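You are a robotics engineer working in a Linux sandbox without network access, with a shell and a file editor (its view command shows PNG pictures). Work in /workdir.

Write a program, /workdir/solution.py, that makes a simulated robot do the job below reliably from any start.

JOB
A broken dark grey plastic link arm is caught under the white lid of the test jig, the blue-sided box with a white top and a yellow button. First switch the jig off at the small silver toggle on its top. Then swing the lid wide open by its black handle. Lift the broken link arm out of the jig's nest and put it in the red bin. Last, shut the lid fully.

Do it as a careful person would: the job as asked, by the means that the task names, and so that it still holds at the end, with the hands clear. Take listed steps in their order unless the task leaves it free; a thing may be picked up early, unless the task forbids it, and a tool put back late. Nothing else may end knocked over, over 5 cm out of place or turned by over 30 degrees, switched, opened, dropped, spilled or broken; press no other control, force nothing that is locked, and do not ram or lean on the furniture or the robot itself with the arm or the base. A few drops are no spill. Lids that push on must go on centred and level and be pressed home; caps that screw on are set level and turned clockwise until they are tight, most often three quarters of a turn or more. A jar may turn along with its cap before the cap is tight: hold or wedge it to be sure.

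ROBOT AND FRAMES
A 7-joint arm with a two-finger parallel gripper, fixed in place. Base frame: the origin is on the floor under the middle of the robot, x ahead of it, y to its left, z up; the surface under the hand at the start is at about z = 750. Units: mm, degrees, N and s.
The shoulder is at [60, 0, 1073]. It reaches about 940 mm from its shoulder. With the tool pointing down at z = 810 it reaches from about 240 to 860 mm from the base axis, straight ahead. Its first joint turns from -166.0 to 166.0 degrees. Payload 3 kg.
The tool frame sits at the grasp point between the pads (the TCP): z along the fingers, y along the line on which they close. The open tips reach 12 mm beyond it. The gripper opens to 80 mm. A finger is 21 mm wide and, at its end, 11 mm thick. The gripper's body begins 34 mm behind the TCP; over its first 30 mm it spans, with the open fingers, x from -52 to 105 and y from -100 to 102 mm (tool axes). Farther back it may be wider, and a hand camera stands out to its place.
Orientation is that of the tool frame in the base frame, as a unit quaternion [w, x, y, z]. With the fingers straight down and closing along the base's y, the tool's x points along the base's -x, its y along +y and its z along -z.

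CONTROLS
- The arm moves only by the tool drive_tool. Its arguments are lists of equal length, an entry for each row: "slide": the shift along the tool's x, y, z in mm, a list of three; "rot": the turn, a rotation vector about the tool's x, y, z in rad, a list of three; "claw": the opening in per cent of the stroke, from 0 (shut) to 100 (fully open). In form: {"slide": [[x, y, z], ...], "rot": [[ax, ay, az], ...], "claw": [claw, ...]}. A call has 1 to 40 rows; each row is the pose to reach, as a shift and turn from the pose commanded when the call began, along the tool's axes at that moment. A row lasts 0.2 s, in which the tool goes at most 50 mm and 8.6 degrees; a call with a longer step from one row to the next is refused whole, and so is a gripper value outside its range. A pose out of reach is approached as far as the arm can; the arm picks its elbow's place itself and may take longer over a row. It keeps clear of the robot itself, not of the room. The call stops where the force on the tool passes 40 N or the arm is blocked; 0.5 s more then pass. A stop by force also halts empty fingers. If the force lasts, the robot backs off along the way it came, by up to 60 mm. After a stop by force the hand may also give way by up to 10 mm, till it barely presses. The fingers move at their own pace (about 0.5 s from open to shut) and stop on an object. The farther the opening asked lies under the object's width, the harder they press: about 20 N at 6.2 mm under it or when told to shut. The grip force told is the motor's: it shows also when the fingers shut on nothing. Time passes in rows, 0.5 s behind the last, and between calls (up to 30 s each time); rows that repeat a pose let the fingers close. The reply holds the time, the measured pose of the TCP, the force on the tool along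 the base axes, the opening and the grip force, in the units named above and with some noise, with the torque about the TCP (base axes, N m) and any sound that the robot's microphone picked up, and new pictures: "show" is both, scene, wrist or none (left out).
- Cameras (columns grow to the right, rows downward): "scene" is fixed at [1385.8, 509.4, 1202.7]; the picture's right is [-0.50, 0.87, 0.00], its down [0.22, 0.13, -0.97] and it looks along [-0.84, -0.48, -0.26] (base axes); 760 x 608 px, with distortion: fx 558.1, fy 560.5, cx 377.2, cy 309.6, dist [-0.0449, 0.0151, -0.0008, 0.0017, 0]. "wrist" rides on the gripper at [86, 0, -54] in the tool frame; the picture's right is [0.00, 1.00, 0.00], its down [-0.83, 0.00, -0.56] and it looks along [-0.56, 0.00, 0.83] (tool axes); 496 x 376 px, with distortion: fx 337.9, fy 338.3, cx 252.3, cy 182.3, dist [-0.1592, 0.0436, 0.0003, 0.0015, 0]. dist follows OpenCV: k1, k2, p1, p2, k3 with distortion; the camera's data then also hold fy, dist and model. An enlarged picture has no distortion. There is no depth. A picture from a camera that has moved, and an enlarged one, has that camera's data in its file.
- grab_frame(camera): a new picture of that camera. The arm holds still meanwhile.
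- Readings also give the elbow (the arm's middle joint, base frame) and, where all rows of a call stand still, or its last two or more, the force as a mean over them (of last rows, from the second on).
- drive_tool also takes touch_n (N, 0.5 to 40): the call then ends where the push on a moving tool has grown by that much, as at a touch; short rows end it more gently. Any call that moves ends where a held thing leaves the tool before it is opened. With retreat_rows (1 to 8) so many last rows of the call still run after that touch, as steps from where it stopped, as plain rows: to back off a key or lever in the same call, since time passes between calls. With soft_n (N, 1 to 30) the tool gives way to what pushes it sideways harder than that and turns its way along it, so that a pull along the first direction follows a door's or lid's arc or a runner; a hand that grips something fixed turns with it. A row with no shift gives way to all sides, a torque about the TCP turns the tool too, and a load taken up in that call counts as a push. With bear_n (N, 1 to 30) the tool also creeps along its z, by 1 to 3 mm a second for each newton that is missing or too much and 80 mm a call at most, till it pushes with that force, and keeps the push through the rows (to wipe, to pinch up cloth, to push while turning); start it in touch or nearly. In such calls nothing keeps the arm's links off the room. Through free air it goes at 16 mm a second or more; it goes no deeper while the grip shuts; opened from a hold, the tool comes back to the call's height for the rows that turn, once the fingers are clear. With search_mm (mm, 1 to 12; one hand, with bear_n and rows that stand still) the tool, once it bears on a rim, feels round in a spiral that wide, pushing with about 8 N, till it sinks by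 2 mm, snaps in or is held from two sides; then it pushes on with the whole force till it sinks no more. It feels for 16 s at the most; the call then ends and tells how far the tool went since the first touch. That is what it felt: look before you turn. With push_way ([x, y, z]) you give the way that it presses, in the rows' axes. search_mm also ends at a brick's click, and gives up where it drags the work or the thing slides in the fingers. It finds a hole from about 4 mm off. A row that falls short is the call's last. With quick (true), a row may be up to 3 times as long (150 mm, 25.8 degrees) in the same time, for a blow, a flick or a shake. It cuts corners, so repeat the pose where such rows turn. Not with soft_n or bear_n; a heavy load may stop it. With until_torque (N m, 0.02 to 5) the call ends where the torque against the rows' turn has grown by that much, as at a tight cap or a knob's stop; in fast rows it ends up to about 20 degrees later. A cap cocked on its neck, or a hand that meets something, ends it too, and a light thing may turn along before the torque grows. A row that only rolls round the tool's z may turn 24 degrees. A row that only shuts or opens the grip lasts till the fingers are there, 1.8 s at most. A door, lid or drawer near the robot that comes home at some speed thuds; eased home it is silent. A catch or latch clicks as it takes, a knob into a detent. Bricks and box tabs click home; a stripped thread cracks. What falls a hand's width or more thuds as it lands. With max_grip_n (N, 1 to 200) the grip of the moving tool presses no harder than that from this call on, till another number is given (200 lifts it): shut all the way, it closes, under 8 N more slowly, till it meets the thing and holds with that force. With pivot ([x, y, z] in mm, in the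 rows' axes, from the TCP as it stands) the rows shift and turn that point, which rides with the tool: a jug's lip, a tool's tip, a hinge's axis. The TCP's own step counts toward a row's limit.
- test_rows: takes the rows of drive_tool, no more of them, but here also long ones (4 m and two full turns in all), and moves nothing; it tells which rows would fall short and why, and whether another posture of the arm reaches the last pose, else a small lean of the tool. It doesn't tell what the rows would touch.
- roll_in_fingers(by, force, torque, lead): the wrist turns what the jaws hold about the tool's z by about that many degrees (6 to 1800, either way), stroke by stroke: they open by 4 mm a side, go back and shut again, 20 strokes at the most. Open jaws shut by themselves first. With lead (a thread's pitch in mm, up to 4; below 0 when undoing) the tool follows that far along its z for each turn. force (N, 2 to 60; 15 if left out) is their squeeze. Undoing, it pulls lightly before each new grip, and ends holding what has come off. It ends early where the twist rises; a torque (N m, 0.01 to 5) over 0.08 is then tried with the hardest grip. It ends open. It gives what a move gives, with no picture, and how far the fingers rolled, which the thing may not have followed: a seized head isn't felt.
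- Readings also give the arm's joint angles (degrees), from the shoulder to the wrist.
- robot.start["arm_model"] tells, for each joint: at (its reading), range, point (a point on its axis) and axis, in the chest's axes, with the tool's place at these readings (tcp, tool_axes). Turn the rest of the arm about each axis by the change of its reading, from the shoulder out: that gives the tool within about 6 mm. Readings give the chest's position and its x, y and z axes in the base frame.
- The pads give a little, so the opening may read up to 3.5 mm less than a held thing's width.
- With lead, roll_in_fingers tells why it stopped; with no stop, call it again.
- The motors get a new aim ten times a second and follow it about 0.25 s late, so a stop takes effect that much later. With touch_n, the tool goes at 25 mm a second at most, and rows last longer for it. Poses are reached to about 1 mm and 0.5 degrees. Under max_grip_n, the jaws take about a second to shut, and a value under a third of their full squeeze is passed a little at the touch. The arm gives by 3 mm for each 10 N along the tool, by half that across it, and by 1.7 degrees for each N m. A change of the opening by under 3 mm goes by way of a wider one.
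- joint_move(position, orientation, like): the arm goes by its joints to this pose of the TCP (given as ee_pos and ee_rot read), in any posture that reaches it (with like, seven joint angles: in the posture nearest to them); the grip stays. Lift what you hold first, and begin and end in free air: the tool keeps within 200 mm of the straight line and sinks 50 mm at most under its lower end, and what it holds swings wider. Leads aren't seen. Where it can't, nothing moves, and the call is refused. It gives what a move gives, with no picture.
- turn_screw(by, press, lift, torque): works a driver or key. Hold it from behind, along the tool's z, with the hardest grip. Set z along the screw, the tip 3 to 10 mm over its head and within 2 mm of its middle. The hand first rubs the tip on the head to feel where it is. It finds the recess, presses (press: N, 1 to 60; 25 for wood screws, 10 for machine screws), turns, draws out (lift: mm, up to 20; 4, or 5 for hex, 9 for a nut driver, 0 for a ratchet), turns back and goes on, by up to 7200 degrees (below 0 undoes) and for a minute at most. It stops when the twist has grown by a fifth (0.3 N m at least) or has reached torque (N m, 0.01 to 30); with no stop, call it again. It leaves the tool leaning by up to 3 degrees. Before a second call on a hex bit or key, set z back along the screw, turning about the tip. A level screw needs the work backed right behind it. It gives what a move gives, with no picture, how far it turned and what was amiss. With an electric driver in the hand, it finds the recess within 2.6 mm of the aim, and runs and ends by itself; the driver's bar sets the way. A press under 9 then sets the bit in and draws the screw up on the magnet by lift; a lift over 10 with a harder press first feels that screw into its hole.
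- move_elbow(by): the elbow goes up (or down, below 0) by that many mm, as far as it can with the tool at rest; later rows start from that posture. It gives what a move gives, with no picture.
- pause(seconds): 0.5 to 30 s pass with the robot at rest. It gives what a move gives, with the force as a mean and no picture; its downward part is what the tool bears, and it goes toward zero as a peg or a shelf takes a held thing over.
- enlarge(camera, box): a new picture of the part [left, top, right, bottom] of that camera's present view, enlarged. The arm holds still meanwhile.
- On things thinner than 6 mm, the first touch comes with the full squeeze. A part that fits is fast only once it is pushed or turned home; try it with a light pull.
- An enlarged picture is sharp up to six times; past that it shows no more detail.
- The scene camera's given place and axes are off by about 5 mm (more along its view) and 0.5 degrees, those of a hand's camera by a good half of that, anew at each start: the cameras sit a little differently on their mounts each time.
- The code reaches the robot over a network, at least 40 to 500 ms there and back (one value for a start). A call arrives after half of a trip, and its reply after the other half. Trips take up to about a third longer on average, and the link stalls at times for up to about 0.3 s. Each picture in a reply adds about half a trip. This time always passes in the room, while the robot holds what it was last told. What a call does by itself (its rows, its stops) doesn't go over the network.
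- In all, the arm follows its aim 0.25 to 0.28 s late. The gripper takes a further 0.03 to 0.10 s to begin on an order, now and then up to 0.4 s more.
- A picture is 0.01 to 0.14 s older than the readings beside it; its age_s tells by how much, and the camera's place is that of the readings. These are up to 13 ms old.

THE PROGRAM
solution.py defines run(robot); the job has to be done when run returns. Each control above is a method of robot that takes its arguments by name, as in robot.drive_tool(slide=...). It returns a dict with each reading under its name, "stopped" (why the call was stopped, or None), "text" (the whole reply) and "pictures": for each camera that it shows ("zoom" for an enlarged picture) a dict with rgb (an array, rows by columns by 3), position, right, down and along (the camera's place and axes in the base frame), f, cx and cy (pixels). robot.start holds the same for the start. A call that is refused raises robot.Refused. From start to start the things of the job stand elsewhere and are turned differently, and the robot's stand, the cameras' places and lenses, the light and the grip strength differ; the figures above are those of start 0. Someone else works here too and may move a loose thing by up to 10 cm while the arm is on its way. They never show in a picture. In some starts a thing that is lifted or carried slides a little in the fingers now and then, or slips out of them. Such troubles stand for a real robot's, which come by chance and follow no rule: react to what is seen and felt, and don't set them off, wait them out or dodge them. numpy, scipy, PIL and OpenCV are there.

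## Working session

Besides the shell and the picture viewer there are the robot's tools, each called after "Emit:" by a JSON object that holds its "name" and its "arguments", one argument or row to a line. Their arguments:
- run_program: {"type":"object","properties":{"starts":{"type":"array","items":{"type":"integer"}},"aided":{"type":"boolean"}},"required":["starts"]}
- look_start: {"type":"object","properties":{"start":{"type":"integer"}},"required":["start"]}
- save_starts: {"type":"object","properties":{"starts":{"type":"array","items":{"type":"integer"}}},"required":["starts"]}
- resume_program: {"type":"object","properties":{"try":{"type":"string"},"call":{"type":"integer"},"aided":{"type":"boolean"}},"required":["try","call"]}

Start 0 reads:
clock: 0.0
ee_pos: [225.9, -464.1, 1132.2]
ee_rot: [0.0, 0.0, 1.0, 0.0]
wrist_force: [-0.1, -0.9, 0.2]
wrist_torque: [0.04, 0.01, 0.0]
finger_gap: 80.1
grip_force: 0.0
joint angles: [-67.4, -11.7, -2.8, 122.6, -0.6, 69.1, -69.8]
elbow: [64.5, -18.1, 1400.8]
chest position: [-0.0, -0.1, 1072.9]
chest axes: [[1.0, -0.0002, 0.0], [0.0002, 1.0, 0.0], [0.0, 0.0, 1.0]]
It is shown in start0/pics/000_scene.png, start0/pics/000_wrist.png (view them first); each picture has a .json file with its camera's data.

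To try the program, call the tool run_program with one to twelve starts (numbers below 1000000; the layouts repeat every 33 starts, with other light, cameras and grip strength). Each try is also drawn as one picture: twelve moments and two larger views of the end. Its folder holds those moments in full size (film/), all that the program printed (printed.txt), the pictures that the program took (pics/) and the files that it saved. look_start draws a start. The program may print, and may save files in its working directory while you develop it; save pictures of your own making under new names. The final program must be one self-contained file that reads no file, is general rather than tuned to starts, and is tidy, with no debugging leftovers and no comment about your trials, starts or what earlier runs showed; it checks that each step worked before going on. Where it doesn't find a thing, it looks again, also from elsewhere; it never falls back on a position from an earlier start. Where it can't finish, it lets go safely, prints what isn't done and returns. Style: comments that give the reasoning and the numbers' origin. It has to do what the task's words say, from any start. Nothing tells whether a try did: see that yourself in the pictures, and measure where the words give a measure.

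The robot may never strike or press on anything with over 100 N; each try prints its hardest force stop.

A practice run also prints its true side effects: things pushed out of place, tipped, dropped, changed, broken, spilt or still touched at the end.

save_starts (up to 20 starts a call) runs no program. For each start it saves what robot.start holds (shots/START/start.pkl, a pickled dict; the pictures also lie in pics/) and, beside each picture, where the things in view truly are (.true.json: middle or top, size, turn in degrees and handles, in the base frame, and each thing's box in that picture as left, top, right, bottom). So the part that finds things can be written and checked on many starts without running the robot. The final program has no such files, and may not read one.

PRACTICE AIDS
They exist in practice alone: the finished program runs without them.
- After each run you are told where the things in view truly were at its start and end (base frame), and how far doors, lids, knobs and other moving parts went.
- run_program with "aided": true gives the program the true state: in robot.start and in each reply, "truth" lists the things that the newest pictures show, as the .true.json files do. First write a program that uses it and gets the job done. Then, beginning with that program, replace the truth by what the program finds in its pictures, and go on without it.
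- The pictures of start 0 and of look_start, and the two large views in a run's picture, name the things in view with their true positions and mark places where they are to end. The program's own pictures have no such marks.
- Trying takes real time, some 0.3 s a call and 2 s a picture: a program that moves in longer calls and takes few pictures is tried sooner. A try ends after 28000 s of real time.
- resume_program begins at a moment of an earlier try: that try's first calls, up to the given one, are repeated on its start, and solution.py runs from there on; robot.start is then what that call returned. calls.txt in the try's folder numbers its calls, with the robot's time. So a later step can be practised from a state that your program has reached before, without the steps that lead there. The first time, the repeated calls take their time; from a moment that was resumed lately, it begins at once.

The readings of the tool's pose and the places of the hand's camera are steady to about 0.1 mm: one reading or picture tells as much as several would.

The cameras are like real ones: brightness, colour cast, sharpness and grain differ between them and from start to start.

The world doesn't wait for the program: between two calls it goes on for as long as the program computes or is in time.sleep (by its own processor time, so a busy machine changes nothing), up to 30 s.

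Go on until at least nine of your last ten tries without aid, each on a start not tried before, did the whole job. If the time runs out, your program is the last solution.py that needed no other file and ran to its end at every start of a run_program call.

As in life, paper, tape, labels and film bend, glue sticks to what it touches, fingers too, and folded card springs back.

```bash
cd /workdir; ls -laR . | head -50; cat start0/pics/*.json; nproc; free -g; python3 -c "import cv2, scipy, numpy; print(cv2.__version__, scipy.__version__, numpy.__version__)"; pip list 2>/dev/null
```

```text
.:
total 16
drwxr-xr-x  4 agent agent 4096 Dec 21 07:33 .
drwxr-xr-x 22 root  root  4096 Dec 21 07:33 ..
drwxr-xr-x  2 agent agent 4096 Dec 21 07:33 pics
drwxr-xr-x  3 agent agent 4096 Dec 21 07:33 start0

./pics:
total 8
drwxr-xr-x 2 agent agent 4096 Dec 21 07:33 .
drwxr-xr-x 4 agent agent 4096 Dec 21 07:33 ..

./start0:
total 12
drwxr-xr-x 3 agent agent 4096 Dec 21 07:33 .
drwxr-xr-x 4 agent agent 4096 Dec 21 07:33 ..
drwxr-xr-x 2 agent agent 4096 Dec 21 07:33 pics

./start0/pics:
total 760
drwxr-xr-x 2 agent agent   4096 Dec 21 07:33 .
drwxr-xr-x 3 agent agent   4096 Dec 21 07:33 ..
-rw-r--r-- 1 agent agent    271 Jan  1  1970 000_scene.json
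-rw-r--r-- 1 agent agent 538282 Jan  1  1970 000_scene.png
-rw-r--r-- 1 agent agent    273 Jan  1  1970 000_wrist.json
-rw-r--r-- 1 agent agent 220540 Jan  1  1970 000_wrist.png
{"position": [1385.8, 509.4, 1202.7], "right": [-0.5, 0.866, 0.0], "down": [0.2235, 0.1291, -0.9661], "along": [-0.8367, -0.4831, -0.2581], "f": 558.1, "cx": 377.2, "cy": 309.6, "fy": 560.5, "dist": [-0.0449, 0.0151, -0.0008, 0.0017, 0], "model": "radial", "age_s": 0.02}{"position": [139.3, -463.1, 1187.0], "right": [0.0012, 1.0, 0.0004], "down": [0.8269, -0.0012, 0.5624], "along": [0.5624, -0.0003, -0.8269], "f": 337.9, "cx": 252.3, "cy": 182.3, "fy": 338.3, "dist": [-0.1592, 0.0436, 0.0003, 0.0015, 0], "model": "radial", "age_s": 0.029}2
               total        used        free      shared  buff/cache   available
Mem:               3           0           3           0           0           3
Swap:              0           0           0
4.12.0 1.16.1 2.3.5
```

View /workdir/start0/pics/000_scene.png

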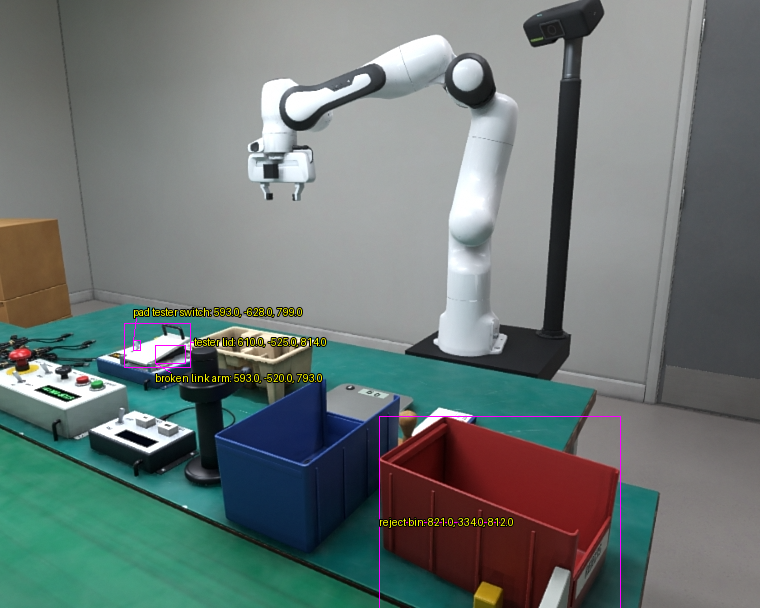

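View /workdir/start0/pics/000_wrist.png

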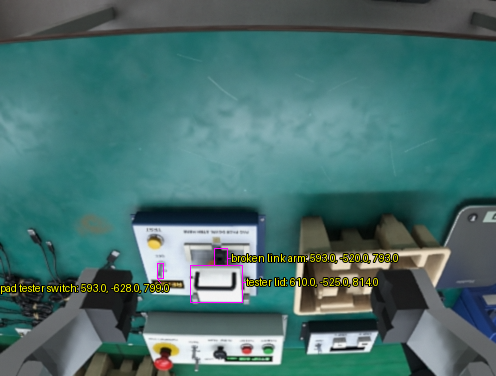

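Emit:
{"name": "save_starts", "arguments": {
  "starts": [0,1,2,3,4,5,6,7,8,9,10,11,12,13,14,15,16,17,18,19]
}}

```text
shots/0: start.pkl, pics/000_scene.true.json, pics/000_wrist.true.json
shots/1: start.pkl, pics/000_scene.true.json, pics/000_wrist.true.json
shots/2: start.pkl, pics/000_scene.true.json, pics/000_wrist.true.json
shots/3: start.pkl, pics/000_scene.true.json, pics/000_wrist.true.json
shots/4: start.pkl, pics/000_scene.true.json, pics/000_wrist.true.json
shots/5: start.pkl, pics/000_scene.true.json, pics/000_wrist.true.json
shots/6: start.pkl, pics/000_scene.true.json, pics/000_wrist.true.json
shots/7: start.pkl, pics/000_scene.true.json, pics/000_wrist.true.json
shots/8: start.pkl, pics/000_scene.true.json, pics/000_wrist.true.json
shots/9: start.pkl, pics/000_scene.true.json, pics/000_wrist.true.json
shots/10: start.pkl, pics/000_scene.true.json, pics/000_wrist.true.json
shots/11: start.pkl, pics/000_scene.true.json, pics/000_wrist.true.json
shots/12: start.pkl, pics/000_scene.true.json, pics/000_wrist.true.json
shots/13: start.pkl, pics/000_scene.true.json, pics/000_wrist.true.json
shots/14: start.pkl, pics/000_scene.true.json, pics/000_wrist.true.json
shots/15: start.pkl, pics/000_scene.true.json, pics/000_wrist.true.json
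shots/16: start.pkl, pics/000_scene.true.json, pics/000_wrist.true.json
shots/17: start.pkl, pics/000_scene.true.json, pics/000_wrist.true.json
shots/18: start.pkl, pics/000_scene.true.json, pics/000_wrist.true.json
shots/19: start.pkl, pics/000_scene.true.json, pics/000_wrist.true.json
```

```bash
cd /workdir; ls -R shots/0; cat shots/0/pics/*.true.json; python3 -c "
import pickle
s=pickle.load(open('shots/0/start.pkl','rb'))
for k,v in s.items():
    if k=='pictures':
        for c,p in v.items():
            print(c,{a:(b if a!='rgb' else b.shape) for a,b in p.items()})
    else: print(k,v)
"
```

```text
shots/0:
pics
start.pkl

shots/0/pics:
000_scene.json
000_scene.png
000_scene.true.json
000_wrist.json
000_wrist.png
000_wrist.true.json
{"time_s": 0.0, "things": [{"name": "pad tester switch", "centre": [593.0, -628.0, 799.0], "handles": [[596.0, -628.0, 804.0]], "moves": "turns", "axis": [0.0, 1.0, 0.0], "pivot": [588.0, -628.0, 785.0], "now": 22.0, "shut_open": [-22.0, 22.0], "box": [133, 340, 140, 350]}, {"name": "tester lid", "centre": [610.0, -525.0, 814.0], "handles": [[570.0, -525.0, 853.0]], "moves": "turns", "axis": [0.0, 1.0, 0.0], "pivot": [670.0, -525.0, 800.0], "now": 11.8, "shut_open": [0.0, 105.0], "box": [124, 323, 190, 367]}, {"name": "broken link arm", "centre": [593.0, -520.0, 793.0], "size": [96.0, 19.0, 16.0], "yaw": 0.0, "tilt": 0, "foot_top_z": [785.0, 801.0], "box": [155, 345, 185, 363]}, {"name": "reject bin", "centre": [821.0, 334.0, 812.0], "size": [150.0, 235.0, 125.0], "yaw": 172.0, "tilt": 0, "foot_top_z": [750.0, 875.0], "handles": [[837.0, 447.0, 815.0]], "box": [379, 416, 620, 626]}]}{"time_s": 0.0, "things": [{"name": "pad tester switch", "centre": [593.0, -628.0, 799.0], "handles": [[596.0, -628.0, 804.0]], "moves": "turns", "axis":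 [0.0, 1.0, 0.0], "pivot": [588.0, -628.0, 785.0], "now": 22.0, "shut_open": [-22.0, 22.0], "box": [157, 263, 163, 278]}, {"name": "tester lid", "centre": [610.0, -525.0, 814.0], "handles": [[570.0, -525.0, 853.0]], "moves": "turns", "axis": [0.0, 1.0, 0.0], "pivot": [670.0, -525.0, 800.0], "now": 11.8, "shut_open": [0.0, 105.0], "box": [190, 265, 242, 302]}, {"name": "broken link arm", "centre": [593.0, -520.0, 793.0], "size": [96.0, 19.0, 16.0], "yaw": 0.0, "tilt": 0, "foot_top_z": [785.0, 801.0], "box": [214, 248, 227, 265]}, {"name": "reject bin", "centre": [821.0, 334.0, 812.0], "size": [150.0, 235.0, 125.0], "yaw": 172.0, "tilt": 0, "foot_top_z": [750.0, 875.0], "handles": [[837.0, 447.0, 815.0]]}]}stopped None
text clock: 0.0
ee_pos: [225.9, -464.1, 1132.2]
ee_rot: [0.0, 0.0, 1.0, 0.0]
wrist_force: [-0.1, -0.9, 0.2]
wrist_torque: [0.04, 0.01, 0.0]
finger_gap: 80.1
grip_force: 0.0
joint angles: [-67.4, -11.7, -2.8, 122.6, -0.6, 69.1, -69.8]
elbow: [64.5, -18.1, 1400.8]
chest position: [-0.0, -0.1, 1072.9]
chest axes: [[1.0, -0.0002, 0.0], [0.0002, 1.0, 0.0], [0.0, 0.0, 1.0]]
clock 0.0
ee_pos [225.9, -464.1, 1132.2]
ee_rot [0.0, 0.0, 1.0, 0.0]
wrist_force [-0.1, -0.9, 0.2]
wrist_torque [0.04, 0.01, 0.0]
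finger_gap 80.1
grip_force 0.0
joint angles [-67.4, -11.7, -2.8, 122.6, -0.6, 69.1, -69.8]
elbow [64.5, -18.1, 1400.8]
chest position [-0.0, -0.1, 1072.9]
chest axes [[1.0, -0.0002, 0.0], [0.0002, 1.0, 0.0], [0.0, 0.0, 1.0]]
scene {'position': array([1385.8,  509.4, 1202.7]), 'right': array([-0.5  ,  0.866,  0.   ]), 'down': array([ 0.2235,  0.1291, -0.9661]), 'along': array([-0.8367, -0.4831, -0.2581]), 'f': 558.1, 'cx': 377.2, 'cy': 309.6, 'fy': 560.5, 'dist': array([-0.0449,  0.0151, -0.0008,  0.0017,  0.    ]), 'model': 'radial', 'age_s': 0.02, 'rgb': (608, 760, 3)}
wrist {'position': array([ 139.3, -463.1, 1187. ]), 'right': array([1.2e-03, 1.0e+00, 4.0e-04]), 'down': array([ 0.8269, -0.0012,  0.5624]), 'along': array([ 5.624e-01, -3.000e-04, -8.269e-01]), 'f': 337.9, 'cx': 252.3, 'cy': 182.3, 'fy': 338.3, 'dist': array([-0.1592,  0.0436,  0.0003,  0.0015,  0.    ]), 'model': 'radial', 'age_s': 0.029, 'rgb': (376, 496, 3)}
arm_model {'at': [-67.36, -11.71, -2.75, 122.61, -0.59, 69.08, -69.82], 'range': [[-164.0, 164.0], [-99.0, 99.0], [-164.0, 164.0], [6.0, 174.0], [-164.0, 164.0], [-33.0, 179.0], [-209.0, 119.0]], 'point': [[60.0, 0.0, 0.0], [60.0, 0.0, 0.0], [35.3, 59.2, 309.4], [62.7, -16.8, 326.1], [195.7, -381.5, 266.1], [195.7, -381.5, 266.1], [226.0, -464.1, 159.1]], 'axis': [[0.0, 0.0, 1.0], [0.923, 0.3849, 0.0], [-0.0781, 0.1873, 0.9792], [0.94, 0.3411, 0.0097], [0.3219, -0.8769, -0.357], [0.9388, 0.3446, 0.0001], [0.0001, -0.0001, -1.0]], 'slides': [False, False, False, False, False, False, False], 'tcp': [226.0, -464.1, 59.1], 'tool_axes': [[-1.0, 0.0004, -0.0001], [0.0004, 1.0, -0.0001], [0.0001, -0.0001, -1.0]]}
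```

Emit:
{"name": "save_starts", "arguments": {
  "starts": [20,21,22,23,24,25,26,27,28,29,30,31,32]
}}

```text
shots/20: start.pkl, pics/000_scene.true.json, pics/000_wrist.true.json
shots/21: start.pkl, pics/000_scene.true.json, pics/000_wrist.true.json
shots/22: start.pkl, pics/000_scene.true.json, pics/000_wrist.true.json
shots/23: start.pkl, pics/000_scene.true.json, pics/000_wrist.true.json
shots/24: start.pkl, pics/000_scene.true.json, pics/000_wrist.true.json
shots/25: start.pkl, pics/000_scene.true.json, pics/000_wrist.true.json
shots/26: start.pkl, pics/000_scene.true.json, pics/000_wrist.true.json
shots/27: start.pkl, pics/000_scene.true.json, pics/000_wrist.true.json
shots/28: start.pkl, pics/000_scene.true.json, pics/000_wrist.true.json
shots/29: start.pkl, pics/000_scene.true.json, pics/000_wrist.true.json
shots/30: start.pkl, pics/000_scene.true.json, pics/000_wrist.true.json
shots/31: start.pkl, pics/000_scene.true.json, pics/000_wrist.true.json
shots/32: start.pkl, pics/000_scene.true.json, pics/000_wrist.true.json
```

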